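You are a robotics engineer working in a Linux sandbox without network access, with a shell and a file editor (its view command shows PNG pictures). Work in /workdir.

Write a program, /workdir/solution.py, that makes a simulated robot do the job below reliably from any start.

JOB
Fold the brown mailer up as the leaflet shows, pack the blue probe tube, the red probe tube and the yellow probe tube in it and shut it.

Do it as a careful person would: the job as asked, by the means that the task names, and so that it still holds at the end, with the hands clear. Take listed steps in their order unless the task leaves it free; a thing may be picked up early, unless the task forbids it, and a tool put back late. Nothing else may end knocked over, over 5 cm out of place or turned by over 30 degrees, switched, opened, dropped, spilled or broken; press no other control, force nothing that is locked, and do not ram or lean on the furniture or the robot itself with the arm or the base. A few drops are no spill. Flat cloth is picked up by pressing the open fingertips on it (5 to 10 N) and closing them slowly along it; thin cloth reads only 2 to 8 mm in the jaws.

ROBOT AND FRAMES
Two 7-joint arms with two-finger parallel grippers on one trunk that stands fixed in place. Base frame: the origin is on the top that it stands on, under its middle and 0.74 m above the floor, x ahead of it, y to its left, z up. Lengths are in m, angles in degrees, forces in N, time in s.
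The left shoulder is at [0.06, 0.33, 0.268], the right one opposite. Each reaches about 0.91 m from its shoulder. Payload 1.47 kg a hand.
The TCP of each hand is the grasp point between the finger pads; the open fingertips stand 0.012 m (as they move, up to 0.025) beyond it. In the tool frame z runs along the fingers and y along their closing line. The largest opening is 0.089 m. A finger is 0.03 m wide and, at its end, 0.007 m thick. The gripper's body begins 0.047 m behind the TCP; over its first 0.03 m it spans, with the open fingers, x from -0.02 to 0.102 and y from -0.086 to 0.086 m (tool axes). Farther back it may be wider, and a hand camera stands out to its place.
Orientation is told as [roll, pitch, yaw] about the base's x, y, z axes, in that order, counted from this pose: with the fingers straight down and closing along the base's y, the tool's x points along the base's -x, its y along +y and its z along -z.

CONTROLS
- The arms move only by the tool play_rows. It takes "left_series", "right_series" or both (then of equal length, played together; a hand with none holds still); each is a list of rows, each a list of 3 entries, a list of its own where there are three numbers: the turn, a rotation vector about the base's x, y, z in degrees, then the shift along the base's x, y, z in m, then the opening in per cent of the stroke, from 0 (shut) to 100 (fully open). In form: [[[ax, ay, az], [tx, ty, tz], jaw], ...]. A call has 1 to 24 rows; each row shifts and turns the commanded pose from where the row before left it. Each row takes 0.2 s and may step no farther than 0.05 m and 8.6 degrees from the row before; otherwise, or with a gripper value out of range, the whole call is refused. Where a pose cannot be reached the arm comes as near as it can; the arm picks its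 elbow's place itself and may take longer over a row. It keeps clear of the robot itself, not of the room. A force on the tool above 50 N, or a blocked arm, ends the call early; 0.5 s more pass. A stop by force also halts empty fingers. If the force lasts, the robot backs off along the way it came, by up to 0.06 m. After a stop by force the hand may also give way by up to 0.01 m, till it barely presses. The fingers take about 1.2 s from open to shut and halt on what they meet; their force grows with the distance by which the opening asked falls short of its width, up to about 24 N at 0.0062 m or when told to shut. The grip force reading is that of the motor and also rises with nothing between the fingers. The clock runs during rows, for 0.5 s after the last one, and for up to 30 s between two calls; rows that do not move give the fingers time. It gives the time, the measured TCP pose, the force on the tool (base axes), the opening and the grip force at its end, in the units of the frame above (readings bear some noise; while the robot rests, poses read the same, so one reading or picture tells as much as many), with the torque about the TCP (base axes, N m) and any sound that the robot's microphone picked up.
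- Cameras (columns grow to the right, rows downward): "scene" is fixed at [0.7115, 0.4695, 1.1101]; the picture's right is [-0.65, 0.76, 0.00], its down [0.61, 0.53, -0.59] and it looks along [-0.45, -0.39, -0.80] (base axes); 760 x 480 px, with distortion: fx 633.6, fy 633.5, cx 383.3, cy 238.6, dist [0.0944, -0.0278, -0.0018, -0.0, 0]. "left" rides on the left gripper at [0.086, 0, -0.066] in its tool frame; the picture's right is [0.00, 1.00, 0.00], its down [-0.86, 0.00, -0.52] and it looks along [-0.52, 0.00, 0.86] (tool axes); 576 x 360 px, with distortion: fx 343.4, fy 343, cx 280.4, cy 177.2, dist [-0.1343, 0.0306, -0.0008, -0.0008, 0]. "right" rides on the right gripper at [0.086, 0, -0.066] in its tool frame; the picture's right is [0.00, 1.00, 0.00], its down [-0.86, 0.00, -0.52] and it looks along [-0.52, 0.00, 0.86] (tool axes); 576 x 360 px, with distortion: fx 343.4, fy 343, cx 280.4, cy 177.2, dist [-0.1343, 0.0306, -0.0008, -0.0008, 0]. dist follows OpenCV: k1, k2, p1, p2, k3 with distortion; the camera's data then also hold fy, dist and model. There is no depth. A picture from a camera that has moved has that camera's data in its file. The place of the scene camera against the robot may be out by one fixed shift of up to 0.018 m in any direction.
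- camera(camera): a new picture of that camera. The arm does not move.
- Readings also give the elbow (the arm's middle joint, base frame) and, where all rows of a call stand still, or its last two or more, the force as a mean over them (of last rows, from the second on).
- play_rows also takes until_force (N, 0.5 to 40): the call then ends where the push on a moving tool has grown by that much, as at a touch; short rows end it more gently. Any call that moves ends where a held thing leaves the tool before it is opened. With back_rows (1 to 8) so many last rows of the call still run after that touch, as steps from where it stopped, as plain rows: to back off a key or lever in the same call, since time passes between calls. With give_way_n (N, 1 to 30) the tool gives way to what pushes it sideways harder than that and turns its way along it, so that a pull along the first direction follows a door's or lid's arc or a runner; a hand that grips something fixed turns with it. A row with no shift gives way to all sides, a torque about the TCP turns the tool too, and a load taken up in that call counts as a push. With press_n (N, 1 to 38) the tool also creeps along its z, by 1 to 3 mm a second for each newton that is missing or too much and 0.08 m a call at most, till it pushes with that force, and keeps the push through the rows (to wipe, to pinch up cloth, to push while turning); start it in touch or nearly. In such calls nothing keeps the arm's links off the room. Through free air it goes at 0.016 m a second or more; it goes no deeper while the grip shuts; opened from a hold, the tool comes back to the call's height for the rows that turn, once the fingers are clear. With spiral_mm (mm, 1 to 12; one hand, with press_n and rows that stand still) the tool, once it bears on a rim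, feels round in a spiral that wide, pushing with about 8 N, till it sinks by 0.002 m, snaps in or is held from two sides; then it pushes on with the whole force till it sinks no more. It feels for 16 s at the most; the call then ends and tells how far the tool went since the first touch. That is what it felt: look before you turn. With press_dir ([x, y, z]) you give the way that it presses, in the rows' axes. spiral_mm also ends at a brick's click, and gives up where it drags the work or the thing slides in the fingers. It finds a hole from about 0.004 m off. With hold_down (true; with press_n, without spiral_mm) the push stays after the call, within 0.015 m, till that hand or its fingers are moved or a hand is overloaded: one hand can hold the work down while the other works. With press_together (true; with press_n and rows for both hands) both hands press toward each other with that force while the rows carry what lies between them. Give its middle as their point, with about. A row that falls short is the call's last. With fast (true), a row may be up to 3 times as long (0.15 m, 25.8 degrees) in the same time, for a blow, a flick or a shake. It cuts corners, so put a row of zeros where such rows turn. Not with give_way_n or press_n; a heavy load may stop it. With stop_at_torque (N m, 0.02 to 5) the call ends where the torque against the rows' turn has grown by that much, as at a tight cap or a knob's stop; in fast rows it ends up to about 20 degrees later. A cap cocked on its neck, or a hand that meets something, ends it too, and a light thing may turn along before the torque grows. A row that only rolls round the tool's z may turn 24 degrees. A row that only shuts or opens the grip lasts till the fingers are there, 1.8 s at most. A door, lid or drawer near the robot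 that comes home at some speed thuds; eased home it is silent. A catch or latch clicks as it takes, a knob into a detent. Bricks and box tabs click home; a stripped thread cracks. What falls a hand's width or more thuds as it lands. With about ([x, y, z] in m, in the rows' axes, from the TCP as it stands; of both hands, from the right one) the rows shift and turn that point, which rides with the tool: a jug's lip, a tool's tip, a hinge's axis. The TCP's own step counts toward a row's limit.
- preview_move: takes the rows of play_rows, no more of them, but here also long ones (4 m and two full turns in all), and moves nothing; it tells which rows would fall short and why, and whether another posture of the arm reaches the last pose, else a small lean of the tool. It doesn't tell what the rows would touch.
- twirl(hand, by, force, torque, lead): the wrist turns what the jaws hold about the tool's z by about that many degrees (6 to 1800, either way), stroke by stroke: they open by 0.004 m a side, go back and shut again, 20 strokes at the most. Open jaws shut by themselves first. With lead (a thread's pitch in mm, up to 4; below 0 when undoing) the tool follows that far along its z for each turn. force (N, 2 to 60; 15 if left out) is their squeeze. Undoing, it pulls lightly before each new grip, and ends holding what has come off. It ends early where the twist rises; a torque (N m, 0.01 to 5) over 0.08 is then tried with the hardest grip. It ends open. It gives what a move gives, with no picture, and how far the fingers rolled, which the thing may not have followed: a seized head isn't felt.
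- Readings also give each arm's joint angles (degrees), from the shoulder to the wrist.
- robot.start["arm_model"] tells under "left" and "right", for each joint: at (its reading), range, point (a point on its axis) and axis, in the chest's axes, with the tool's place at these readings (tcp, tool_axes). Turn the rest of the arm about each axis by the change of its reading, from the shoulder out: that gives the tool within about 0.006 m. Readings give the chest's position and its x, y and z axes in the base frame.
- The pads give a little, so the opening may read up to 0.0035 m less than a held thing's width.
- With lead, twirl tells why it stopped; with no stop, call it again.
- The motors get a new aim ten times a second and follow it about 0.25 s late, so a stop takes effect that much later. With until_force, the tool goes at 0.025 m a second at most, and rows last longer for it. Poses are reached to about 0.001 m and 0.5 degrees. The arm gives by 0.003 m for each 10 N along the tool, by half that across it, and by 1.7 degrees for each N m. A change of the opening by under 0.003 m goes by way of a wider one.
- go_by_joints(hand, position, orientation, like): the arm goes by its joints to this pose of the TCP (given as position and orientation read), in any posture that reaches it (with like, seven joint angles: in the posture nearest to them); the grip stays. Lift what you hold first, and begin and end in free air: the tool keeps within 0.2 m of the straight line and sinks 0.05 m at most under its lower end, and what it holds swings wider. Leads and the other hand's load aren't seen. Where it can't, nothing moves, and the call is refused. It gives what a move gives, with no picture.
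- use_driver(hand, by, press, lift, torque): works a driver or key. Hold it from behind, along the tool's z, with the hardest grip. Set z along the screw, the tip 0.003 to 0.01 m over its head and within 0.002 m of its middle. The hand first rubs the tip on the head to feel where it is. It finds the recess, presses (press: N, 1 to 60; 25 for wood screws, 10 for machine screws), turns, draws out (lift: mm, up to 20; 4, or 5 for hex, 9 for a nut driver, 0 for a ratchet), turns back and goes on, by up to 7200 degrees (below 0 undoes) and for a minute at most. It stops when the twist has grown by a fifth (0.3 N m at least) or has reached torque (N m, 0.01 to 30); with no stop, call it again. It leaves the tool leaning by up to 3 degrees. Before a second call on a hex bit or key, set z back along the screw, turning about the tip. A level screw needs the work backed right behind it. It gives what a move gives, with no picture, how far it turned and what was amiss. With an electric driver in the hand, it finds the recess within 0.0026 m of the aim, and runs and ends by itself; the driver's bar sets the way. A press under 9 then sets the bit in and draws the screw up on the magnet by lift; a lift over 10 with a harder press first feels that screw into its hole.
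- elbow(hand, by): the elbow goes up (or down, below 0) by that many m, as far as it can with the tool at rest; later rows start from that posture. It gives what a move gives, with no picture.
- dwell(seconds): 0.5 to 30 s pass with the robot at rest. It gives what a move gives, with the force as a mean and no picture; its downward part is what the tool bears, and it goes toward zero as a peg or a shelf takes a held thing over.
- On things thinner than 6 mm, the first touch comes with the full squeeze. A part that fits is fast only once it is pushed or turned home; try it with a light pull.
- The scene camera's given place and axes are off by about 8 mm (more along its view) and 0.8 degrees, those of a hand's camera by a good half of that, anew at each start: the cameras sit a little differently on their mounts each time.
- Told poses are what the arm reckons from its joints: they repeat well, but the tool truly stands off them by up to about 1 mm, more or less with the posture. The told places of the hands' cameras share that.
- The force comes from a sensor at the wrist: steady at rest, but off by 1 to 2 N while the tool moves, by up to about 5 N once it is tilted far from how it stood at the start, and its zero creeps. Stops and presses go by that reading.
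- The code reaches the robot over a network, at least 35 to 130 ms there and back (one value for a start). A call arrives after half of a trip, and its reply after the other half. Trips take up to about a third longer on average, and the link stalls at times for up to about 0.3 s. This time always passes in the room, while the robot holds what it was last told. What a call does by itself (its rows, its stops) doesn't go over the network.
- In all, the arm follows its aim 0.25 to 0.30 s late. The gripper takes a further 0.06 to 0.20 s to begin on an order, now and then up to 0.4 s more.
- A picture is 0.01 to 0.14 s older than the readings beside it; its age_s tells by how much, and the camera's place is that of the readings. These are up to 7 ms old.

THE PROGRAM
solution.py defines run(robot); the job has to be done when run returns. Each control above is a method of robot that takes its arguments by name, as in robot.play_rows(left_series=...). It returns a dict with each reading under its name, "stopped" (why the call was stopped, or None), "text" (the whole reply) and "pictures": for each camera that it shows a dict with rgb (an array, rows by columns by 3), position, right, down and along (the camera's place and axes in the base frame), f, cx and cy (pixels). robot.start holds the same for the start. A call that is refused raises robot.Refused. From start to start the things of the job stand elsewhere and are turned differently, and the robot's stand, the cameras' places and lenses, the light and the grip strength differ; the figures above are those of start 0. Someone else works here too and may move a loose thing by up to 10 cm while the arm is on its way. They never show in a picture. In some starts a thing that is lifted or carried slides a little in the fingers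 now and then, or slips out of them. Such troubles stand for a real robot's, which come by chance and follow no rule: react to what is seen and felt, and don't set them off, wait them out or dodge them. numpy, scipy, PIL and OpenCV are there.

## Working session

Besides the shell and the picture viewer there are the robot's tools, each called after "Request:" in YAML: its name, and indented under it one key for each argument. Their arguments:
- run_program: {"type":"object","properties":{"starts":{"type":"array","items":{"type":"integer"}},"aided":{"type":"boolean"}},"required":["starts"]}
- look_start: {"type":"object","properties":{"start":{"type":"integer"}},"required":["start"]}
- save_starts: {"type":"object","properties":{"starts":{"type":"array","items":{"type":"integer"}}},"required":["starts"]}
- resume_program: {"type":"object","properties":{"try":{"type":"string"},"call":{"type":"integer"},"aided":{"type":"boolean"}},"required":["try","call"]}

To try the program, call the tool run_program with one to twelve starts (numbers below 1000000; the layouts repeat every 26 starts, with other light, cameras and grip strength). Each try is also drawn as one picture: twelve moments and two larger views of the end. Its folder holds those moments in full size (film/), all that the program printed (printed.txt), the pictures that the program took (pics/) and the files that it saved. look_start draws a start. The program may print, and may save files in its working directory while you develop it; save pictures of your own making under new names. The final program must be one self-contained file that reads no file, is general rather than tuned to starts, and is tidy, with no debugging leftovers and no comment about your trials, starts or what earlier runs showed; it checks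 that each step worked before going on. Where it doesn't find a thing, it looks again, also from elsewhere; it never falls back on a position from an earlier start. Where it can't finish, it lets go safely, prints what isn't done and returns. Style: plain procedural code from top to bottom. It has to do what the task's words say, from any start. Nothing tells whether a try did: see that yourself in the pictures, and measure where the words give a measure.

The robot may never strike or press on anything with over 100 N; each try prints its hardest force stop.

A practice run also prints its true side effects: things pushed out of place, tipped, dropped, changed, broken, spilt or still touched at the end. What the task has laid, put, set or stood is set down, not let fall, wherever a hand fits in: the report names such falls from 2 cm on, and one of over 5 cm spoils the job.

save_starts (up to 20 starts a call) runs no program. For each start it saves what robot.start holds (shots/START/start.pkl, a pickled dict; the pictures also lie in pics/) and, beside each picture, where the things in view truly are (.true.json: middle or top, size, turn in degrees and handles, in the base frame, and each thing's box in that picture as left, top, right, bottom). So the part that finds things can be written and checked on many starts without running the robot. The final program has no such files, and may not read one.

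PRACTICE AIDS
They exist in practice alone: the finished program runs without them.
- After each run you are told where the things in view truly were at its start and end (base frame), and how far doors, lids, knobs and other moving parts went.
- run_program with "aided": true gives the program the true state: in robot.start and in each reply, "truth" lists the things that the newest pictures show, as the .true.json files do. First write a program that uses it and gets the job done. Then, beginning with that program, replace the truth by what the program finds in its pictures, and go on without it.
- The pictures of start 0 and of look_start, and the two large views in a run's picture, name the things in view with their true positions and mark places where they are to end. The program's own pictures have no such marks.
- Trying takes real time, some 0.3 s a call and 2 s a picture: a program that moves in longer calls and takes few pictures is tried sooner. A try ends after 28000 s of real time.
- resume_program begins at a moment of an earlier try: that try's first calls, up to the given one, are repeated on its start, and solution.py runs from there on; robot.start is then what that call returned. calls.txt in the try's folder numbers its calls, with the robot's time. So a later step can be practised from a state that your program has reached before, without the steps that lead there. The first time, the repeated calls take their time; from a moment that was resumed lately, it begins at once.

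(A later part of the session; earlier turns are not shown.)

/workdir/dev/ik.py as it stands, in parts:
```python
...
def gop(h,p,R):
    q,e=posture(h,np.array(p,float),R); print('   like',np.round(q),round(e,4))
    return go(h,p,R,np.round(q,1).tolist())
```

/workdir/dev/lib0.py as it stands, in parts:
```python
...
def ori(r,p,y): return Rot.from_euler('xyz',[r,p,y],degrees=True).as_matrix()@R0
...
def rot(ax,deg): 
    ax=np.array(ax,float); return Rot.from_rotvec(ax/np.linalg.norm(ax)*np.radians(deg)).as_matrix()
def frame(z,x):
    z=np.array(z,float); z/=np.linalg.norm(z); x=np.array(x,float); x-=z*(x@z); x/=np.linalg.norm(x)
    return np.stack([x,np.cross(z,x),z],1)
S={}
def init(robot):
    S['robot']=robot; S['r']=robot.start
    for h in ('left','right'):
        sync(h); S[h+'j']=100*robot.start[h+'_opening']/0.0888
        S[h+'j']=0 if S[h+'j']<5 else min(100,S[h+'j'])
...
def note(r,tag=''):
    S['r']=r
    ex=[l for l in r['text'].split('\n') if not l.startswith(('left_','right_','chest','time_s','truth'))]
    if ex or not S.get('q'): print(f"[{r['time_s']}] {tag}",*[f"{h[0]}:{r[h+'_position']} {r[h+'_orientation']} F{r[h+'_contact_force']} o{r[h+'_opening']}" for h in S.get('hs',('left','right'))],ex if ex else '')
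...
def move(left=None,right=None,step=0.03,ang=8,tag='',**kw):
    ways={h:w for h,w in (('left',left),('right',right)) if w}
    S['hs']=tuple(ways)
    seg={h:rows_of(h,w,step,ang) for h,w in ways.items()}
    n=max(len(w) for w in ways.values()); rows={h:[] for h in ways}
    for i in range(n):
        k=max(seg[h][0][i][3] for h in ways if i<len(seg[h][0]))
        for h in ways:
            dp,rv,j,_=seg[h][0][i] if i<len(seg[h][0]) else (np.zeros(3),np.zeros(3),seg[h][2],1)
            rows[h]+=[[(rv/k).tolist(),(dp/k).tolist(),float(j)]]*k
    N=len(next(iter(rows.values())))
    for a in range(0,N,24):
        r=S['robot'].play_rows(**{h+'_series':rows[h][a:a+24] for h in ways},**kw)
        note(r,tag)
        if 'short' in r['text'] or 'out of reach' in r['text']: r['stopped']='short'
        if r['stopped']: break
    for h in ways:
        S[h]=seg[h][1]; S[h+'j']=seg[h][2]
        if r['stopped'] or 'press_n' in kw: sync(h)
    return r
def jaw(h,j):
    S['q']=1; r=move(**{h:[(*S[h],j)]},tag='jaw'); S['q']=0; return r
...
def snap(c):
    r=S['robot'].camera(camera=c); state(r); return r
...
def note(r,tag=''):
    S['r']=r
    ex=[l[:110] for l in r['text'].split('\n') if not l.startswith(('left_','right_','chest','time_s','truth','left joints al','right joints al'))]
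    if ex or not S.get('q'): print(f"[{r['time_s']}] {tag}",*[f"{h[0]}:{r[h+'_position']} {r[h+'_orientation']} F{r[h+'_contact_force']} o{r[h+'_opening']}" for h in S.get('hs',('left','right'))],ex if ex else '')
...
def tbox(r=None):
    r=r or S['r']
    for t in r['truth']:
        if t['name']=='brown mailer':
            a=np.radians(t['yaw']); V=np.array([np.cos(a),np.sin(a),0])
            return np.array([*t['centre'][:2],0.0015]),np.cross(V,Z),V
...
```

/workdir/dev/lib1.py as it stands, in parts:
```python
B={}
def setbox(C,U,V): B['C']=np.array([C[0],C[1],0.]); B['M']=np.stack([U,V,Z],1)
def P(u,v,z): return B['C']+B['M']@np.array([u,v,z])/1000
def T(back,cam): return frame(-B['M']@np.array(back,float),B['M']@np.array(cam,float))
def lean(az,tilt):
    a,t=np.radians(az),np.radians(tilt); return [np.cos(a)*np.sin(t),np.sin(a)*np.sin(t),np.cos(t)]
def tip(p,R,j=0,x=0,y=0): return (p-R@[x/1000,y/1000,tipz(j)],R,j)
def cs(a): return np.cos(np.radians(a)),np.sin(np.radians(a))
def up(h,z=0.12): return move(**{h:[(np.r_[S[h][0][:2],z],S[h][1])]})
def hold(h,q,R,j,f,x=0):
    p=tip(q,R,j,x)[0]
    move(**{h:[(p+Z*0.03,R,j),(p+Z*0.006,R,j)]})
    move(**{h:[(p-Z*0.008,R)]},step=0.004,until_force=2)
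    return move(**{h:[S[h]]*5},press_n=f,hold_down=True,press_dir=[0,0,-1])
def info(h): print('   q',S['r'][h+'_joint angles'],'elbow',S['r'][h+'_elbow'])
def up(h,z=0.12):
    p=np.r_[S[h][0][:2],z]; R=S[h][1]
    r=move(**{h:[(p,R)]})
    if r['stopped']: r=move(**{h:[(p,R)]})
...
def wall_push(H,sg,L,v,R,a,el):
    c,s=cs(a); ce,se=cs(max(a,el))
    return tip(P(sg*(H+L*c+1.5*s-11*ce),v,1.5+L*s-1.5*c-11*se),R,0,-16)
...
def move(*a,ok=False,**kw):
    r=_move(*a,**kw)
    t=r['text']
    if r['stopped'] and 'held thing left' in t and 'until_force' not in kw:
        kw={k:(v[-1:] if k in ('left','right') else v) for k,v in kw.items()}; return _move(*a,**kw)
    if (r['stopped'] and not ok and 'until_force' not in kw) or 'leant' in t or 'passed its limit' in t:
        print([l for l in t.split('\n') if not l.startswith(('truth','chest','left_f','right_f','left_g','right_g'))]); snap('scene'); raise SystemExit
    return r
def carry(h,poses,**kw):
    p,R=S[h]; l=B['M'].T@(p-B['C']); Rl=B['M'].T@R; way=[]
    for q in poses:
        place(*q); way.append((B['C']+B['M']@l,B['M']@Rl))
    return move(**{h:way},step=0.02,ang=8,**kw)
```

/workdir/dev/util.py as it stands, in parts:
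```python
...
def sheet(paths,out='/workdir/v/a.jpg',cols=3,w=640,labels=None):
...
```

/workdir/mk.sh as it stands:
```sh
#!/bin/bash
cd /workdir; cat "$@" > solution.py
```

Request:
run_program:
  starts: [5]
  aided: true

```text
start 5: the program ran to its end; ended at 53 s after 37 calls; force stops 0; side effects: none; picture: runs/016_start5/film.png
truly, at the start (base frame, m): brown mailer middle [0.27, 0.134, 0.002], turned 90.0 degrees; blue probe tube middle [0.093, -0.12, 0.009], turned -179.0 degrees; red probe tube middle [0.178, -0.173, 0.009], turned 173.0 degrees; yellow probe tube middle [0.231, -0.255, 0.009], turned 178.0 degrees; brown mailer front wall middle [0.348, 0.133, 0.002], turned to -0.0 degrees (shut 90.0, open 0.0); brown mailer left front ear middle [0.347, -0.004, 0.002], turned to -0.0 degrees (shut 90.0, open 0.0); brown mailer right front ear middle [0.347, 0.271, 0.002], turned to -0.0 degrees (shut 90.0, open 0.0); brown mailer left outer wall middle [0.27, -0.015, 0.002], turned to -0.0 degrees (shut 90.0, open 0.0); brown mailer left wall top middle [0.27, -0.048, 0.002], turned to 0.0 degrees (shut 90.0, open 0.0); brown mailer left inner wall middle [0.27, -0.08, 0.002], turned to 0.0 degrees (shut 90.0, open 0.0); brown mailer right outer wall middle [0.27, 0.283, 0.002], turned to -0.0 degrees (shut 90.0, open 0.0); brown mailer back wall middle [0.191, 0.134, 0.002], turned to -0.0 degrees (shut 90.0, open 0.0); brown mailer left back ear middle [0.193, -0.004, 0.002], turned to 0.0 degrees (shut 90.0, open 0.0); brown mailer right wall top middle [0.27, 0.315, 0.002], turned to 0.0 degrees (shut 90.0, open 0.0); brown mailer right inner wall middle [0.27, 0.347, 0.002], turned to 0.0 degrees (shut 90.0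, open 0.0); brown mailer lid middle [0.115, 0.134, 0.002], turned to -0.0 degrees (shut 90.0, open 0.0)
truly, at the end (base frame, m): brown mailer middle [0.271, 0.135, 0.002], turned 90.0 degrees; blue probe tube middle [0.093, -0.12, 0.009], turned -179.0 degrees; brown mailer inside top [0.267, 0.135, 0.003], turned 90.0 degrees; red probe tube middle [0.178, -0.173, 0.009], turned 173.0 degrees; yellow probe tube middle [0.231, -0.255, 0.009], turned 178.0 degrees; brown mailer back wall middle [0.192, 0.135, 0.002], turned to 0.0 degrees (shut 90.0, open 0.0); brown mailer lid middle [0.115, 0.135, 0.002], turned to -0.0 degrees (shut 90.0, open 0.0); brown mailer right back ear middle [0.194, 0.272, 0.002], turned to 0.0 degrees (shut 90.0, open 0.0); brown mailer right outer wall middle [0.271, 0.284, 0.002], turned to 0.0 degrees (shut 90.0, open 0.0); brown mailer right lid wing middle [0.116, 0.265, 0.002], turned to -0.0 degrees (shut 90.0, open 0.0); brown mailer front wall middle [0.349, 0.135, 0.002], turned to -0.0 degrees (shut 90.0, open 0.0); brown mailer left back ear middle [0.193, -0.002, 0.002], turned to 0.0 degrees (shut 90.0, open 0.0); brown mailer tuck flap middle [0.042, 0.135, 0.002], turned to -0.0 degrees (shut 90.0, open 0.0); brown mailer right wall top middle [0.271, 0.317, 0.002], turned to -0.0 degrees (shut 90.0, open 0.0); brown mailer left lid wing middle [0.115, 0.006, 0.002], turned to -0.0 degrees (shut 90.0, open 0.0); brown mailer right front ear middle [0.348, 0.272, 0.002], turned to 0.0 degrees (shut 90.0, open 0.0)
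truly, parts that move: brown mailer front wall turns from 90 (shut) to 0 (open) degrees: -0 at the start, -0 to 7.5 on the way, -0 at the end; brown mailer left front ear turns from 90 (shut) to 0 (open) degrees: -0 at the start, -0 to -0 on the way, 0 at the end; brown mailer right front ear turns from 90 (shut) to 0 (open) degrees: -0 at the start, -0 to -0 on the way, 0 at the end; brown mailer left outer wall turns from 90 (shut) to 0 (open) degrees: -0 at the start, -0 to 0.1 on the way, 0.1 at the end; brown mailer left wall top turns from 90 (shut) to 0 (open) degrees: 0 at the start, 0 to 0 on the way, -0 at the end; brown mailer left inner wall turns from 90 (shut) to 0 (open) degrees: 0 at the start, 0 to 0 on the way, -0 at the end; brown mailer right outer wall turns from 90 (shut) to 0 (open) degrees: -0 at the start, -0 to -0 on the way, 0 at the end; brown mailer back wall turns from 90 (shut) to 0 (open) degrees: -0 at the start, -0 to -0 on the way, 0 at the end
F[-0.7, 0.0, 0.5] o0.0888 
[12.3]  r:[0.24, 0.152, 0.0146] F[-4.0, -6.8, 24.2] o0.0895 
[13.8]  l:[0.3991, 0.1593, 0.0243] F[-0.2, -0.3, -0.1] o0.0 
[16.0]  l:[0.3924, 0.1594, 0.0254] F[1.6, -0.2, 0.0] o0.0 
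L 57.400000000000006
     M [0.27, 0.134, 0.002] yaw 90.0 tilt 0 F [1.6, -0.2, 0.0] [-3.7, -6.5, 23.6]
[17.6]  l:[0.3927, 0.1592, 0.0247] F[2.9, 1.2, 0.0] o0.0 
     M [0.27, 0.134, 0.002] yaw 90.0 tilt 0 F [2.9, 1.2, 0.0] [-3.8, -6.2, 23.4]
[19.3]  l:[0.3922, 0.1589, 0.0275] F[5.4, 0.3, -1.3] o0.0 
     M [0.27, 0.134, 0.002] yaw 90.0 tilt 0, fw=3 F [5.4, 0.3, -1.3] [-3.9, -5.9, 23.6]
[21.0]  l:[0.3949, 0.1588, 0.0315] F[7.0, -0.1, -1.9] o0.0 
     M [0.27, 0.134, 0.002] yaw 90.0 tilt 0, fw=8 F [7.0, -0.1, -1.9] [-4.2, -5.8, 23.6]
[22.7]  l:[0.3831, 0.1585, 0.0369] F[0.4, 0.1, -0.1] o0.0 
     M [0.27, 0.135, 0.002] yaw 90.0 tilt 0 F [0.4, 0.1, -0.1] [-4.0, -5.6, 23.4]
[24.4]  l:[0.3485, 0.159, 0.0534] F[0.5, 0.1, -0.2] o0.0 
     M [0.27, 0.135, 0.002] yaw 90.0 tilt 0 F [0.5, 0.1, -0.2] [-4.1, -5.1, 23.4]
[26.0]  l:[0.3062, 0.1588, 0.0318] F[0.3, -0.1, 0.0] o0.0 
     M [0.27, 0.135, 0.002] yaw 90.0 tilt 0 F [0.3, -0.1, 0.0] [-4.0, -5.0, 23.2]
[38.0]  l:[0.5495, 0.2002, 0.1502] F[0.5, 0.1, 0.1] o0.0 
     M [0.271, 0.135, 0.002] yaw 90.0 tilt 0 F [0.5, 0.1, 0.1] [-3.8, -4.3, 22.4]
[39.4]  r:[0.2402, 0.1488, 0.107] F[-0.2, 0.1, -0.4] o0.0888 
[43.0]  r:[0.329, 0.1321, 0.032] F[-0.6, -0.4, -0.2] o0.0439 
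     M [0.271, 0.135, 0.002] yaw 90.0 tilt 0 F [0.2, -0.1, -0.1] [-0.7, 0.1, -0.1]
   q [64.7, 31.8, -8.2, 107.2, 17.0, 47.9, -44.6] elbow [0.1521, -0.1539, 0.4899]
[45.5]  r:[0.3321, 0.1574, 0.0322] F[-0.4, -0.3, -0.3] o0.0 
     M [0.271, 0.135, 0.002] yaw 90.0 tilt 0 F [0.2, -0.1, -0.1] [-0.4, -0.3, -0.3]
[48.0]  r:[0.3037, 0.1078, 0.0323] F[-0.4, -0.4, -0.2] o0.0 
     M [0.271, 0.135, 0.002] yaw 90.0 tilt 0 F [0.0, 0.0, -0.2] [-0.4, -0.4, -0.2]
   q [76.1, 23.2, -17.0, 124.7, 29.4, 31.5, 6.1] elbow [0.1141, -0.177, 0.5179]
[50.5]  r:[0.2374, 0.1079, 0.0321] F[-0.3, -0.3, -0.4] o0.0 
     M [0.271, 0.135, 0.002] yaw 90.0 tilt 0 F [0.4, -0.1, -0.4] [-0.3, -0.3, -0.4]
   q [103.5, 20.0, -32.3, 135.9, 25.9, 19.2, 80.0] elbow [0.054, -0.1849, 0.5278]
[52.9]  r:[0.2086, 0.1575, 0.0319] F[-0.4, 0.0, -0.2] o0.0 
     M [0.271, 0.135, 0.002] yaw 90.0 tilt 0 F [0.6, -0.2, -0.3] [-0.4, 0.0, -0.2]
   q [125.3, 37.2, -50.5, 120.3, 31.1, 36.9, 146.4] elbow [-0.025, -0.14, 0.481]
     M [0.271, 0.135, 0.002] yaw 90.0 tilt 0 F [0.6, -0.2, -0.3] [-0.4, 0.0, -0.2]
```

```bash
cd /workdir; cat > dev/e10.py <<'EOF'
def run(robot):
    init(robot); S['q']=1
    setbox(*tbox())
    gop('left',[0.3,0.2,0.35],ori(0,0,180)@np.eye(3)) if 0 else None
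    Rh=T([0,0,1],[-1,0,0])
    gop('left',[0.5,0.3,0.2],frame([-0.64,0,-0.77],[1,0,0]))
    gop('right',P(0,0,100),Rh)
    for j,f,d,da in ((0,5,[0.02,0,0],0),(0,12,[-0.02,0,0],0),(100,4,[0.02,0,0],0),(100,10,[-0.02,0,0],0),(60,4,[0,0,0],15),(60,4,[0,0,0],-15),(60,4,[0,0,0],-15)):
        setbox(*tbox(snap('left'))); jaw('right',j)
        hold('right',P(0,0,3),Rh,j,f)
        p,R=S['right']; S['q']=0
        move(right=[(p+d,rot(Z,da)@R)],step=0.004,ang=3,press_n=f,press_dir=[0,0,-1]); S['q']=1
        up('right',0.05)
    snap('left')
    jaw('right',0); hold('right',np.array([0.2,-0.06,0]),Rh,0,10); p,R=S['right']; S['q']=0
    move(right=[(p+[0.015,0,0],R)],step=0.004,press_n=10,press_dir=[0,0,-1])
EOF
./mk.sh dev/lib0.py dev/ik.py dev/lib1.py dev/e10.py
```

```text
(no output)
```

Request:
run_program:
  starts: [5]
  aided: true

```text
start 5: the program ran to its end; ended at 72 s after 58 calls; force stops 0; side effects: none; picture: runs/017_start5/film.png
truly, at the start (base frame, m): brown mailer middle [0.27, 0.134, 0.002], turned 90.0 degrees; blue probe tube middle [0.093, -0.12, 0.009], turned -179.0 degrees; red probe tube middle [0.178, -0.173, 0.009], turned 173.0 degrees; yellow probe tube middle [0.231, -0.255, 0.009], turned 178.0 degrees; brown mailer front wall middle [0.348, 0.133, 0.002], turned to -0.0 degrees (shut 90.0, open 0.0); brown mailer left front ear middle [0.347, -0.004, 0.002], turned to -0.0 degrees (shut 90.0, open 0.0); brown mailer right front ear middle [0.347, 0.271, 0.002], turned to -0.0 degrees (shut 90.0, open 0.0); brown mailer left outer wall middle [0.27, -0.015, 0.002], turned to -0.0 degrees (shut 90.0, open 0.0); brown mailer left wall top middle [0.27, -0.048, 0.002], turned to 0.0 degrees (shut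 90.0, open 0.0); brown mailer left inner wall middle [0.27, -0.08, 0.002], turned to 0.0 degrees (shut 90.0, open 0.0); brown mailer right outer wall middle [0.27, 0.283, 0.002], turned to -0.0 degrees (shut 90.0, open 0.0); brown mailer back wall middle [0.191, 0.134, 0.002], turned to -0.0 degrees (shut 90.0, open 0.0); brown mailer left back ear middle [0.193, -0.004, 0.002], turned to 0.0 degrees (shut 90.0, open 0.0); brown mailer right wall top middle [0.27, 0.315, 0.002], turned to 0.0 degrees (shut 90.0, open 0.0); brown mailer right inner wall middle [0.27, 0.347, 0.002], turned to 0.0 degrees (shut 90.0, open 0.0); brown mailer lid middle [0.115, 0.134, 0.002], turned to -0.0 degrees (shut 90.0, open 0.0)
truly, at the end (base frame, m): brown mailer middle [0.275, 0.141, 0.002], turned 90.0 degrees; blue probe tube middle [0.093, -0.12, 0.009], turned -179.0 degrees; brown mailer inside top [0.271, 0.141, 0.003], turned 90.0 degrees; red probe tube middle [0.178, -0.173, 0.009], turned 173.0 degrees; yellow probe tube middle [0.231, -0.255, 0.009], turned 178.0 degrees; brown mailer left inner wall middle [0.275, -0.073, 0.002], turned to -0.0 degrees (shut 90.0, open 0.0); brown mailer left wall top middle [0.275, -0.041, 0.002], turned to -0.0 degrees (shut 90.0, open 0.0); brown mailer left back ear middle [0.198, 0.004, 0.002], turned to 0.0 degrees (shut 90.0, open 0.0); brown mailer left outer wall middle [0.275, -0.008, 0.002], turned to 0.1 degrees (shut 90.0, open 0.0); brown mailer left lid wing middle [0.12, 0.012, 0.002], turned to 0.0 degrees (shut 90.0, open 0.0); brown mailer left front ear middle [0.352, 0.004, 0.002], turned to 0.0 degrees (shut 90.0, open 0.0); brown mailer back wall middle [0.197, 0.141, 0.002], turned to 0.0 degrees (shut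 90.0, open 0.0); brown mailer lid middle [0.12, 0.141, 0.002], turned to -0.0 degrees (shut 90.0, open 0.0); brown mailer front wall middle [0.354, 0.141, 0.002], turned to 0.0 degrees (shut 90.0, open 0.0); brown mailer right front ear middle [0.353, 0.278, 0.002], turned to 0.0 degrees (shut 90.0, open 0.0); brown mailer tuck flap middle [0.046, 0.142, 0.002], turned to 0.0 degrees (shut 90.0, open 0.0)
truly, parts that move: brown mailer front wall turns from 90 (shut) to 0 (open) degrees: -0 at the start, -0 to -0 on the way, 0 at the end; brown mailer left front ear turns from 90 (shut) to 0 (open) degrees: -0 at the start, -0 to -0 on the way, 0 at the end; brown mailer right front ear turns from 90 (shut) to 0 (open) degrees: -0 at the start, -0 to -0 on the way, 0 at the end; brown mailer left outer wall turns from 90 (shut) to 0 (open) degrees: -0 at the start, -0 to 0.2 on the way, 0.1 at the end; brown mailer left wall top turns from 90 (shut) to 0 (open) degrees: 0 at the start, 0 to 0 on the way, -0 at the end; brown mailer left inner wall turns from 90 (shut) to 0 (open) degrees: 0 at the start, 0 to 0 on the way, -0 at the end; brown mailer right outer wall turns from 90 (shut) to 0 (open) degrees: -0 at the start, -0 to -0 on the way, 0 at the end; brown mailer back wall turns from 90 (shut) to 0 (open) degrees: -0 at the start, -0 to -0 on the way, 0 at the end
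0274] F[-2.5, -0.5, 5.4] o0.0 
     M [0.28, 0.135, 0.002] yaw 90.0 tilt 0 F [0.3, -0.1, -0.2] [-0.4, 0.0, -0.1]
[18.4]  r:[0.2795, 0.1353, 0.0317] F[-0.5, 0.2, -0.4] o0.0 
[19.6]  r:[0.2796, 0.1339, 0.0274] F[-0.4, -0.4, 0.2] o0.0 
[21.2]  r:[0.2804, 0.1357, 0.0273] F[-2.8, -3.2, 11.4] o0.0 
[23.0]  r:[0.2656, 0.137, 0.0273] F[3.9, -1.3, 12.5] o0.0 
     M [0.273, 0.138, 0.002] yaw 90.0 tilt 0 F [0.0, 0.2, -0.1] [-0.4, -0.3, -0.1]
[27.2]  r:[0.2669, 0.1372, 0.0152] F[-1.6, 0.1, 4.2] o0.0892 
[28.2]  r:[0.267, 0.1367, 0.0155] F[0.3, -0.2, 0.5] o0.0888 
[29.8]  r:[0.2669, 0.1366, 0.0154] F[-1.2, -0.7, 3.9] o0.0888 
[31.6]  r:[0.2869, 0.1361, 0.0152] F[-2.8, 0.0, 5.5] o0.0892 
     M [0.289, 0.139, 0.002] yaw 90.0 tilt 0 F [0.2, -0.2, 0.0] [-0.3, 0.2, -0.5]
[34.6]  r:[0.2897, 0.1386, 0.02] F[-0.8, 0.0, 0.0] o0.0888 
[35.8]  r:[0.2898, 0.1387, 0.0157] F[-0.7, -0.7, 0.4] o0.0888 
[37.4]  r:[0.2896, 0.1403, 0.0148] F[-2.2, -2.8, 10.7] o0.0892 
[39.2]  r:[0.2726, 0.1407, 0.0139] F[2.6, -0.2, 7.4] o0.0905 
[40.3]  r:[0.2704, 0.1409, 0.0274] F[-0.4, 0.6, 1.5] o0.0888 ['stopped in row 2 (right hand): the held thing left the tool; the commanded pose is now the measured ']
     M [0.275, 0.141, 0.002] yaw 90.0 tilt 0 F [0.4, -0.1, -0.2] [-0.7, 0.3, -0.5]
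[43.5]  r:[0.2746, 0.1392, 0.0291] F[-0.7, -0.2, 0.0] o0.0528 
[44.7]  r:[0.2739, 0.1386, 0.0258] F[-0.2, 0.1, 0.5] o0.0528 
[46.3]  r:[0.2739, 0.1398, 0.0254] F[-0.9, -1.5, 4.3] o0.0532 
[47.9]  r:[0.2751, 0.1407, 0.0255] F[0.5, 0.4, 3.6] o0.0532 
     M [0.275, 0.141, 0.002] yaw 90.0 tilt 0 F [0.3, 0.2, 0.0] [-0.7, -0.2, 0.1]
[51.0]  r:[0.2741, 0.1397, 0.0285] F[-0.5, 0.2, -0.1] o0.0528 
[52.1]  r:[0.2741, 0.1394, 0.0256] F[-0.7, -0.2, 0.4] o0.0528 
[53.7]  r:[0.2741, 0.1399, 0.0254] F[-1.0, -1.7, 4.0] o0.0532 
[55.5]  r:[0.2734, 0.1404, 0.0255] F[-1.9, -0.7, 3.4] o0.0532 
     M [0.275, 0.141, 0.002] yaw 90.0 tilt 0 F [0.2, 0.0, -0.3] [-0.5, 0.1, -0.1]
[58.4]  r:[0.276, 0.1401, 0.029] F[-0.5, -0.1, 0.2] o0.0528 
[59.6]  r:[0.2757, 0.1403, 0.0256] F[-0.5, -0.5, 0.6] o0.0528 
[61.2]  r:[0.2756, 0.1406, 0.0255] F[-0.4, 0.1, 3.4] o0.0528 
[63.0]  r:[0.2759, 0.1411, 0.0252] F[-0.1, 0.7, 3.0] o0.0532 
     M [0.275, 0.141, 0.002] yaw 90.0 tilt 0 F [0.4, -0.2, -0.1] [-0.9, 0.4, -0.5]
[68.0]  r:[0.1991, -0.0612, 0.028] F[0.1, 0.0, -0.4] o0.0 
[69.2]  r:[0.199, -0.0606, 0.0245] F[-1.1, -0.7, 0.7] o0.0 
[70.8]  r:[0.199, -0.0605, 0.0244] F[-2.6, -3.6, 9.2] o0.0 
[72.2]  r:[0.2137, -0.0596, 0.0244] F[-7.6, -1.4, 13.7] o0.0
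```

```bash
cd /workdir; cat > dev/e9.py <<'EOF'
def run(robot):
    init(robot); S['q']=1
    setbox(*tbox()); edge=0.35
    Rh=T([0,0,1],[-1,0,0]); R=T(lean(0,42),[1,0,0])
    gop('left',P(180,25,120),R)
    gop('right',P(-30,0,100),Rh); jaw('left',0)
    hold('right',P(-30,0,3),Rh,100,22)
    front=lambda a:wall_push(49,1,58.5,25,R,a,48)
    p=front(-4)[0]
    move(left=[(p+[0.03,0,0.05],R,0),(p+[0.03,0,0],R,0),front(-4)])
    move(left=[front(a) for a in np.linspace(0,150,24)]); snap('left')
    robot.dwell(seconds=8)
    move(left=[front(a) for a in np.linspace(140,60,6)]+[(np.array([0.55,0.25,0.15]),R)]); snap('left')
    setbox(*tbox()); up('right',0.12); S['q']=0
    Rp=T([0,0,1],[0,1,0])
    move(right=[(P(52,40,120),Rp,50),(P(52,40,45),Rp,50)]); robot.elbow(hand='right',by=0.3); jaw('right',0); snap('left'); info('right')
    carry('right',[(edge-0.075,0.16,90)]); snap('left')
    for a in (90,45,0,-45):
        carry('right',[(edge-0.085,0.16,b) for b in np.linspace(a,a-45,7)]); snap('left'); info('right')
        note(robot.elbow(hand='right',by=0.3)); info('right')
    snap('scene')
    jaw('right',50); snap('left')
    setbox(*tbox())
    up('right',0.12)
    Rh=T(lean(90,25),[0,1,0])
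    move(right=[(P(14,190,120),Rh)]); info('right')
    hold('right',P(14,172,3),Rh,45,22,x=16)
    R=T(lean(180,38),[-1,0,0])
    back=lambda a:wall_push(49,-1,207,20,R,a,52)
    p=back(-4)[0]
    move(left=[(p+[0.03,0,0.05],R,0),(p+[0.03,0,0],R,0),back(-4)]); info('left')
    for a0,a1 in ((0,15),(15,40),(40,90),(90,120),(120,140),(140,155)):
        move(left=[back(a) for a in np.linspace(a0,a1,8)]); snap('left')
    snap('scene'); info('left')
    move(left=[back(a) for a in np.linspace(140,65,12)]); snap('left'); snap('scene')
EOF
./mk.sh dev/lib0.py dev/ik.py dev/lib1.py dev/e9.py
```

```text
(no output)
```

Request:
run_program:
  starts: [5]
  aided: true

```text
start 5: the program ran to its end; ended at 81 s after 56 calls; force stops 0; side effects: mailer right side is still touched; picture: runs/018_start5/film.png
truly, at the start (base frame, m): brown mailer middle [0.27, 0.134, 0.002], turned 90.0 degrees; blue probe tube middle [0.093, -0.12, 0.009], turned -179.0 degrees; red probe tube middle [0.178, -0.173, 0.009], turned 173.0 degrees; yellow probe tube middle [0.231, -0.255, 0.009], turned 178.0 degrees; brown mailer front wall middle [0.348, 0.133, 0.002], turned to -0.0 degrees (shut 90.0, open 0.0); brown mailer left front ear middle [0.347, -0.004, 0.002], turned to -0.0 degrees (shut 90.0, open 0.0); brown mailer right front ear middle [0.347, 0.271, 0.002], turned to -0.0 degrees (shut 90.0, open 0.0); brown mailer left outer wall middle [0.27, -0.015, 0.002], turned to -0.0 degrees (shut 90.0, open 0.0); brown mailer left wall top middle [0.27, -0.048, 0.002], turned to 0.0 degrees (shut 90.0, open 0.0); brown mailer left inner wall middle [0.27, -0.08, 0.002], turned to 0.0 degrees (shut 90.0, open 0.0); brown mailer right outer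 wall middle [0.27, 0.283, 0.002], turned to -0.0 degrees (shut 90.0, open 0.0); brown mailer back wall middle [0.191, 0.134, 0.002], turned to -0.0 degrees (shut 90.0, open 0.0); brown mailer left back ear middle [0.193, -0.004, 0.002], turned to 0.0 degrees (shut 90.0, open 0.0); brown mailer right wall top middle [0.27, 0.315, 0.002], turned to 0.0 degrees (shut 90.0, open 0.0); brown mailer right inner wall middle [0.27, 0.347, 0.002], turned to 0.0 degrees (shut 90.0, open 0.0); brown mailer lid middle [0.115, 0.134, 0.002], turned to -0.0 degrees (shut 90.0, open 0.0)
truly, at the end (base frame, m): brown mailer middle [0.259, 0.157, 0.002], turned -90.0 degrees; blue probe tube middle [0.093, -0.12, 0.009], turned -179.0 degrees; brown mailer inside top [0.263, 0.157, 0.003], turned -90.0 degrees; red probe tube middle [0.178, -0.173, 0.009], turned 173.0 degrees; yellow probe tube middle [0.231, -0.255, 0.009], turned 178.0 degrees; brown mailer right wall top middle [0.26, -0.025, 0.001], turned to 1.4 degrees (shut 90.0, open 0.0); brown mailer right outer wall middle [0.26, 0.008, 0.001], turned to -0.1 degrees (shut 90.0, open 0.0); brown mailer right inner wall middle [0.26, -0.057, 0.002], turned to -0.0 degrees (shut 90.0, open 0.0); brown mailer right front ear middle [0.2, 0.02, 0.027], turned to -1.4 degrees (shut 90.0, open 0.0); brown mailer right back ear middle [0.317, 0.02, 0.028], turned to -2.4 degrees (shut 90.0, open 0.0); brown mailer tuck flap middle [0.338, 0.157, 0.178], turned to 1.5 degrees (shut 90.0, open 0.0); brown mailer right lid wing middle [0.331, 0.028, 0.105], turned to -0.2 degrees (shut 90.0, open 0.0); brown mailer lid middle [0.33, 0.157, 0.105], turned to 8.5 degrees (shut 90.0, open 0.0); brown mailer front wall middle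 [0.2, 0.157, 0.029], turned to 68.6 degrees (shut 90.0, open 0.0); brown mailer back wall middle [0.316, 0.157, 0.03], turned to 74.4 degrees (shut 90.0, open 0.0); brown mailer left lid wing middle [0.329, 0.287, 0.105], turned to -0.0 degrees (shut 90.0, open 0.0)
truly, parts that move: brown mailer front wall turns from 90 (shut) to 0 (open) degrees: -0 at the start, -0 to 139 on the way, 68.6 at the end; brown mailer left front ear turns from 90 (shut) to 0 (open) degrees: -0 at the start, -8.6 to -0 on the way, -0.7 at the end; brown mailer right front ear turns from 90 (shut) to 0 (open) degrees: -0 at the start, -8.6 to -0 on the way, -1.4 at the end; brown mailer left outer wall turns from 90 (shut) to 0 (open) degrees: -0 at the start, -0 to 0.2 on the way, 0 at the end; brown mailer left wall top turns from 90 (shut) to 0 (open) degrees: 0 at the start, 0 to 0 on the way, 0 at the end; brown mailer left inner wall turns from 90 (shut) to 0 (open) degrees: 0 at the start, 0 to 0 on the way, -0 at the end; brown mailer right outer wall turns from 90 (shut) to 0 (open) degrees: -0 at the start, -0.2 to 1.3 on the way, -0.1 at the end; brown mailer back wall turns from 90 (shut) to 0 (open) degrees: -0 at the start, -0 to 140.8 on the way, 74.4 at the end
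0.3, 0.3]
   q [97.9, 22.0, -26.4, 127.2, 17.2, 34.3, 149.1] elbow [0.062, -0.1749, 0.522]
[52.1]  r:[0.2128, 0.1177, 0.0332] F[-0.5, -0.2, -0.1] o0.0029 ['right hand out of reach, approached as far as the arm can: row 1']
   q [97.9, 22.0, -26.4, 127.2, 17.2, 34.3, 149.0] elbow [0.062, -0.1749, 0.522]
     M [0.262, 0.155, 0.002] yaw -90.0 tilt 0, fw=90 F [0.3, 0.1, -0.6] [-0.5, -0.2, -0.1]
     M [0.262, 0.155, 0.002] yaw -90.0 tilt 0, fw=82 F [0.4, -0.4, -0.2] [-0.5, 0.0, -0.4]
[54.9]  r:[0.2128, 0.1171, 0.108] F[-0.7, 0.1, -0.2] o0.0439 
[56.7]  r:[0.2469, -0.038, 0.1079] F[-0.5, 0.0, -0.6] o0.0439 
   q [88.2, -26.8, -42.7, 168.8, -2.6, 13.0, 138.4] elbow [0.0919, -0.4291, 0.547]
[58.6]  r:[0.2504, -0.0129, 0.0302] F[0.4, -2.3, 16.1] o0.042 
[59.5]  r:[0.2506, -0.0126, 0.0311] F[-2.3, -2.8, 8.7] o0.0396 
[61.1]  r:[0.2524, -0.011, 0.0293] F[-3.6, -3.5, 21.5] o0.0428 
[63.8]  l:[0.5367, 0.1351, -0.0147] F[0.1, 0.1, 0.0] o0.0 
   q [16.2, 59.2, 1.7, 68.5, 9.2, 88.9, 14.3] elbow [0.3271, 0.251, 0.373]
[66.0]  l:[0.5316, 0.1355, 0.0532] F[1.9, 0.5, -0.6] o0.0 
     M [0.261, 0.156, 0.003] yaw -90.0 tilt 1, bw=8, fw=81, l=7, tf=2 F [1.9, 0.5, -0.6] [-3.4, -3.5, 21.1]
[68.3]  l:[0.4906, 0.1354, 0.1328] F[1.9, 0.1, -0.8] o0.0 
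     M [0.26, 0.157, 0.005] yaw -90.0 tilt 1, bw=28, fw=81, l=13, tf=4 F [1.9, 0.1, -0.8] [-2.2, -4.7, 22.9]
[70.6]  l:[0.3386, 0.1355, 0.2059] F[1.4, 0.1, -0.7] o0.0 
     M [0.26, 0.157, 0.002] yaw -90.0 tilt 0, bw=81, fw=81, l=10, tf=4 F [1.4, 0.1, -0.7] [-2.8, -3.6, 22.6]
[72.9]  l:[0.241, 0.1349, 0.18] F[1.4, -0.3, 0.2] o0.0 
     M [0.26, 0.157, 0.002] yaw -90.0 tilt 0, bw=112, fw=81, l=9, tf=4 F [1.4, -0.3, 0.2] [-2.9, -2.9, 21.9]
[75.2]  l:[0.1883, 0.1357, 0.1371] F[1.0, -0.3, 0.8] o0.0 
     M [0.26, 0.157, 0.002] yaw -90.0 tilt 0, bw=134, fw=81, l=8, rbe=-9, tf=2 F [1.0, -0.3, 0.8] [-2.9, -3.1, 22.1]
[77.5]  l:[0.1621, 0.1351, 0.0954] F[3.5, 0.6, 4.4] o0.0 
     M [0.259, 0.157, 0.002] yaw -90.0 tilt 0, bw=141, fw=69, l=24, rbe=-15, tf=3 F [3.5, 0.6, 4.4] [-3.1, -2.8, 21.9]
     bw=141, fw=69, l=24, lbe=-8, rbe=-15, tf=3 F [3.5, 0.6, 4.4] [-3.1, -2.8, 21.9]
   q [26.2, -11.6, 13.6, 155.3, 27.1, 69.7, 21.6] elbow [0.047, 0.323, 0.5652]
[80.8]  l:[0.4221, 0.1354, 0.1871] F[0.1, -0.3, -0.1] o0.0 
     M [0.259, 0.157, 0.002] yaw -90.0 tilt 0, bw=74, fw=69, l=8, rbe=-2, tf=2 F [0.1, -0.3, -0.1] [-2.7, -2.3, 21.6]
     M [0.259, 0.157, 0.002] yaw -90.0 tilt 0, bw=74, fw=69, l=8, rbe=-2, tf=2 F [0.1, -0.3, -0.1] [-2.7, -2.3, 21.6]
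```

```bash
cd /workdir; head -30 runs/018_start5/printed.txt | cut -c1-160; tr '\n' ';' < runs/018_start5/calls.txt | sed 's/play_rows/p/g;s/camera/c/g'; cd dev; python3 -c "
from util import *
f=sorted(glob.glob('../runs/018_start5/pics/*scene.png')); sheet(f[1:4],cols=3,w=640)"
```

```text
   like [15. 32.  2. 94. 11. 95. 15.] 0.0
   q [15.9, 32.0, 1.3, 93.7, 10.8, 94.9, 14.2] elbow [0.252, 0.2741, 0.489]
   like [  69.   15.    0.  121.   -0.   44. -111.] 0.0
   q [65.9, 15.3, 3.1, 120.3, -1.3, 44.8, -110.3] elbow [0.11, -0.212, 0.5371]
[9.0]  r:[0.2396, 0.1342, 0.0212] F[-1.2, 0.5, 0.0] o0.0888 
[10.3]  r:[0.2402, 0.1342, 0.0154] F[-0.2, 0.4, 0.2] o0.0888 
[11.9]  r:[0.2404, 0.1363, 0.0147] F[-2.7, -4.9, 20.5] o0.0895 
[13.9]  l:[0.3981, 0.1595, -0.0054] F[0.3, 0.0, -0.3] o0.0 
[19.3]  l:[0.3128, 0.159, 0.0404] F[5.5, 1.4, 16.2] o0.0 
     M [0.27, 0.135, 0.002] yaw 90.0 tilt 0, fw=139, lfe=-7, rfe=-7 F [5.5, 1.4, 16.2] [-3.2, -5.2, 22.3]
[31.3]  l:[0.5495, 0.251, 0.1495] F[0.0, -0.2, -0.6] o0.0 
     M [0.27, 0.135, 0.002] yaw 90.0 tilt 0, fw=82 F [0.0, -0.2, -0.6] [-3.4, -4.5, 21.8]
[32.8]  r:[0.2394, 0.1334, 0.1077] F[-0.5, -0.1, -0.6] o0.0888 
[36.4]  r:[0.3221, 0.1728, 0.0333] F[-0.5, -0.1, 0.0] o0.0439 
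     M [0.272, 0.135, 0.002] yaw 90.0 tilt 0, fw=90 F [0.3, 0.3, -0.3] [-0.2, -0.5, -0.1]
   q [69.3, 33.5, -7.5, 105.1, 6.2, 41.8, -31.3] elbow [0.139, -0.1409, 0.484]
[40.0]  r:[0.3267, 0.1971, 0.0331] F[-0.3, -0.2, 0.2] o0.0029 
     M [0.277, 0.16, 0.002] yaw 90.0 tilt 0, fw=90 F [0.2, 0.2, 0.0] [-0.3, -0.2, 0.2]
[42.0]  r:[0.3297, 0.1489, 0.0331] F[-0.3, -0.1, -0.2] o0.0029 
     M [0.268, 0.157, 0.002] yaw 45.0 tilt 0, fw=90 F [0.3, 0.2, -0.1] [-0.3, -0.1, -0.2]
   q [76.9, 32.0, -17.5, 109.2, 13.6, 40.8, 7.1] elbow [0.12, -0.1409, 0.49]
[43.0]  r:[0.3296, 0.1487, 0.0331] F[-0.1, -0.5, -0.3] o0.0029 ['right hand out of reach, approached as far as the arm can: row 1']
   q [77.0, 32.0, -17.5, 109.2, 13.5, 40.8, 7.1] elbow [0.12, -0.1409, 0.49]
[45.0]  r:[0.3045, 0.1055, 0.0332] F[-0.8, 0.2, -0.1] o0.0029 
     M [0.267, 0.155, 0.002] yaw 0.0 tilt 0, fw=90 F [0.3, -0.1, -0.1] [-0.8, 0.2, -0.1]
   q [88.4, 26.3, -28.1, 121.3, 20.1, 36.9, 46.7] elbow [0.0892, -0.1592, 0.5099]
[46.2]  r:[0.3045, 0.1054, 0.0328] F[-0.4, 0.1, 0.1] o0.0029 ['right hand out of reach, approached as far as the arm can: row 1']
   q [74.4, 24.0, -13.8, 121.7, 9.2, 35.3, 54.3] elbow [0.117, -0.174, 0.515]
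[48.2]  r:[0.2566, 0.0913, 0.0334] F[-0.6, -0.1, 0.1] o0.0029 
     M [0.264, 0.153, 0.002] yaw -45.0 tilt 0, fw=90 F [0.1, 0.1, -0.2] [-0.6, -0.1, 0.1]
1 4.0 s go_by_joints;2 5.8 s go_by_joints;3 7.8 s p;4 9.0 s p;5 10.3 s p;6 11.9 s p;7 13.9 s p;8 19.3 s p;9 19.4 s c;10 27.9 s dwell;11 31.3 s p;12 31.4 s c;13 32.8 s p;14 36.4 s p;15 37.3 s elbow;16 38.9 s p;17 39.0 s c;18 40.0 s p;19 40.0 s c;20 42.0 s p;21 42.1 s c;22 43.0 s elbow;23 45.0 s p;24 45.1 s c;25 46.2 s elbow;26 48.2 s p;27 48.3 s c;28 49.2 s elbow;29 51.2 s p;30 51.2 s c;31 52.1 s elbow;32 52.2 s c;33 53.6 s p;34 53.7 s c;35 54.9 s p;36 56.7 s p;37 58.6 s p;38 59.5 s p;39 61.1 s p;40 63.8 s p;41 66.0 s p;42 66.0 s c;43 68.3 s p;44 68.4 s c;45 70.6 s p;46 70.7 s c;47 72.9 s p;48 73.0 s c;49 75.2 s p;50 75.3 s c;51 77.5 s p;52 77.5 s c;53 77.6 s c;54 80.8 s p;55 80.9 s c;56 81.0 s c;
```

View /workdir/v/a.jpg

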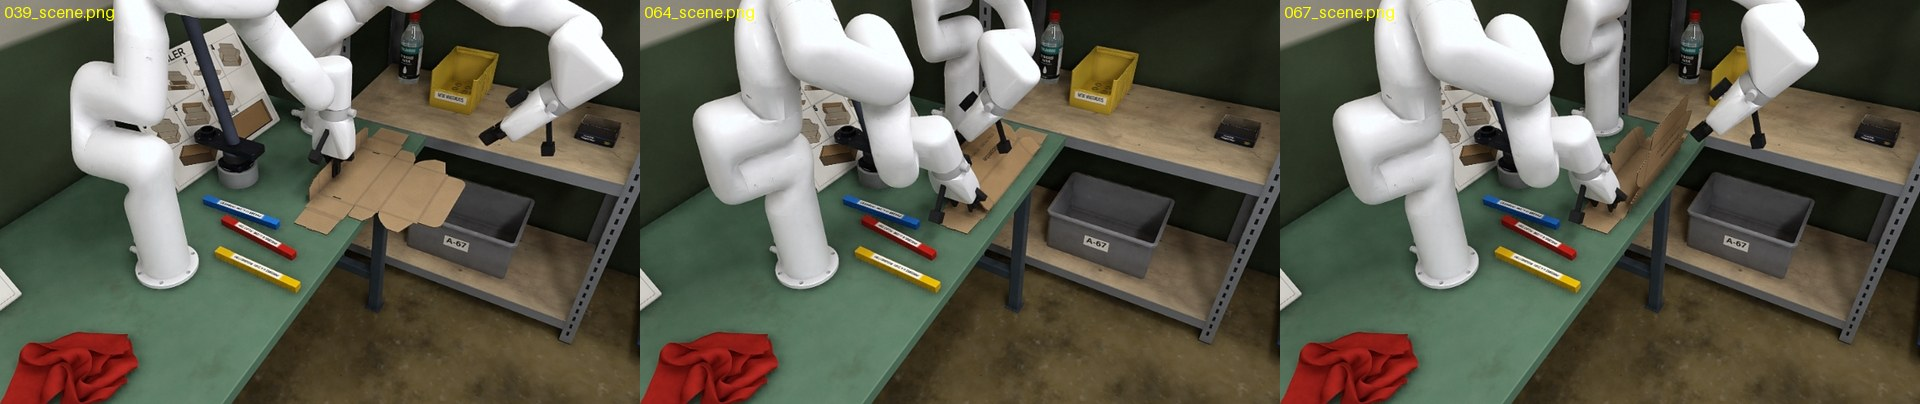

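```bash
cd /workdir; cat > dev/e11.py <<'EOF'
def ear(h,sv,su,R,top=175,wall=80,z=24,rho=30,chunks=((-12,45),(45,90),(90,135),(135,175),(175,190))):
    Rl=B['M'].T@R
    pts=np.array([[x,y,0] for x in(-16,16) for y in(-7,7)]+[[x,y,-d] for x in(-16,16) for y in(-13,13) for d in (10,24)])@Rl.T
    def pose(a):
        c,s=cs(a); e=np.array([-su*s,sv*c,0]); n=np.array([su*c,sv*s,0])
        H=np.array([su*(49+(z+8)/np.tan(np.radians(wall))),sv*116,z])
        k=pts[np.argmin(pts@n)]
        q=H+e*rho+n*(1.5-k@n)
        return tip(P(*q),R,0)
    p=pose(-15)[0]
    move(**{h:[(p-R[:,2]*0.09,R,0),pose(-15)]})
    for a0,a1 in chunks:
        move(**{h:[pose(a) for a in np.linspace(a0,a1,6)]}); snap(h)
    S['robot'].dwell(seconds=3)
    move(**{h:[pose(a) for a in np.linspace(a1,120,6)]+[(pose(120)[0]-R[:,2]*0.09,R)]}); snap(h)
def run(robot):
    init(robot); S['q']=1
    setbox(*tbox(snap('scene'))); edge=0.35
    Rh=T(lean(90,25),[0,1,0])
    move(right=[(P(20,190,120),Rh,35)])
    hold('right',P(20,174,3),Rh,35,22,x=16)
    R=T(lean(180,38),[-1,0,0])
    back=lambda a:wall_push(49,-1,np.interp(a,[95,125],[207,58]),20,R,a,52)
    p=back(-4)[0]
    move(left=[(p+[0.03,0,0.05],R,0),(p+[0.03,0,0],R,0),back(-4)])
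    for a0,a1 in ((0,95),(95,125),(125,152)):
        move(left=[back(a) for a in np.linspace(a0,a1,12)]); snap('left')
    robot.dwell(seconds=8)
    move(left=[wall_push(49,-1,58,20,R,a,52) for a in np.linspace(140,100,4)]+[(P(-200,20,100),R)]); snap('left')
    up('right',0.14); setbox(*tbox(snap('scene')))
    Rp=T([0,0,1],[0,1,0])
    move(right=[(P(52,40,140),Rp,40),(P(52,40,45),Rp,40)]); jaw('right',0)
    carry('right',[(edge-0.085,0.15,b) for b in np.linspace(-90,0,13)]); jaw('right',40); up('right',0.13)
    setbox(*tbox(snap('left')))
    Rh=T([0,0,1],[0,-1,0])
    gop('right',P(5,-45,130),Rh); jaw('right',0)
    Re=T([0,0,1],[0,1,0])
    move(left=[(np.array([0.52,0.25,0.2]),Re),(P(65,150,150),Re)])
    hold('right',P(5,-45,3),Rh,0,20); snap('scene')
    ear('left',1,1,Re,wall=81)
    Re=T(lean(45,35),lean(45,90))
    move(left=[(P(0,230,150),Re)])
    ear('left',1,-1,Re,wall=80); snap('scene')
EOF
./mk.sh dev/lib0.py dev/ik.py dev/lib1.py dev/e11.py
```

```text
(no output)
```

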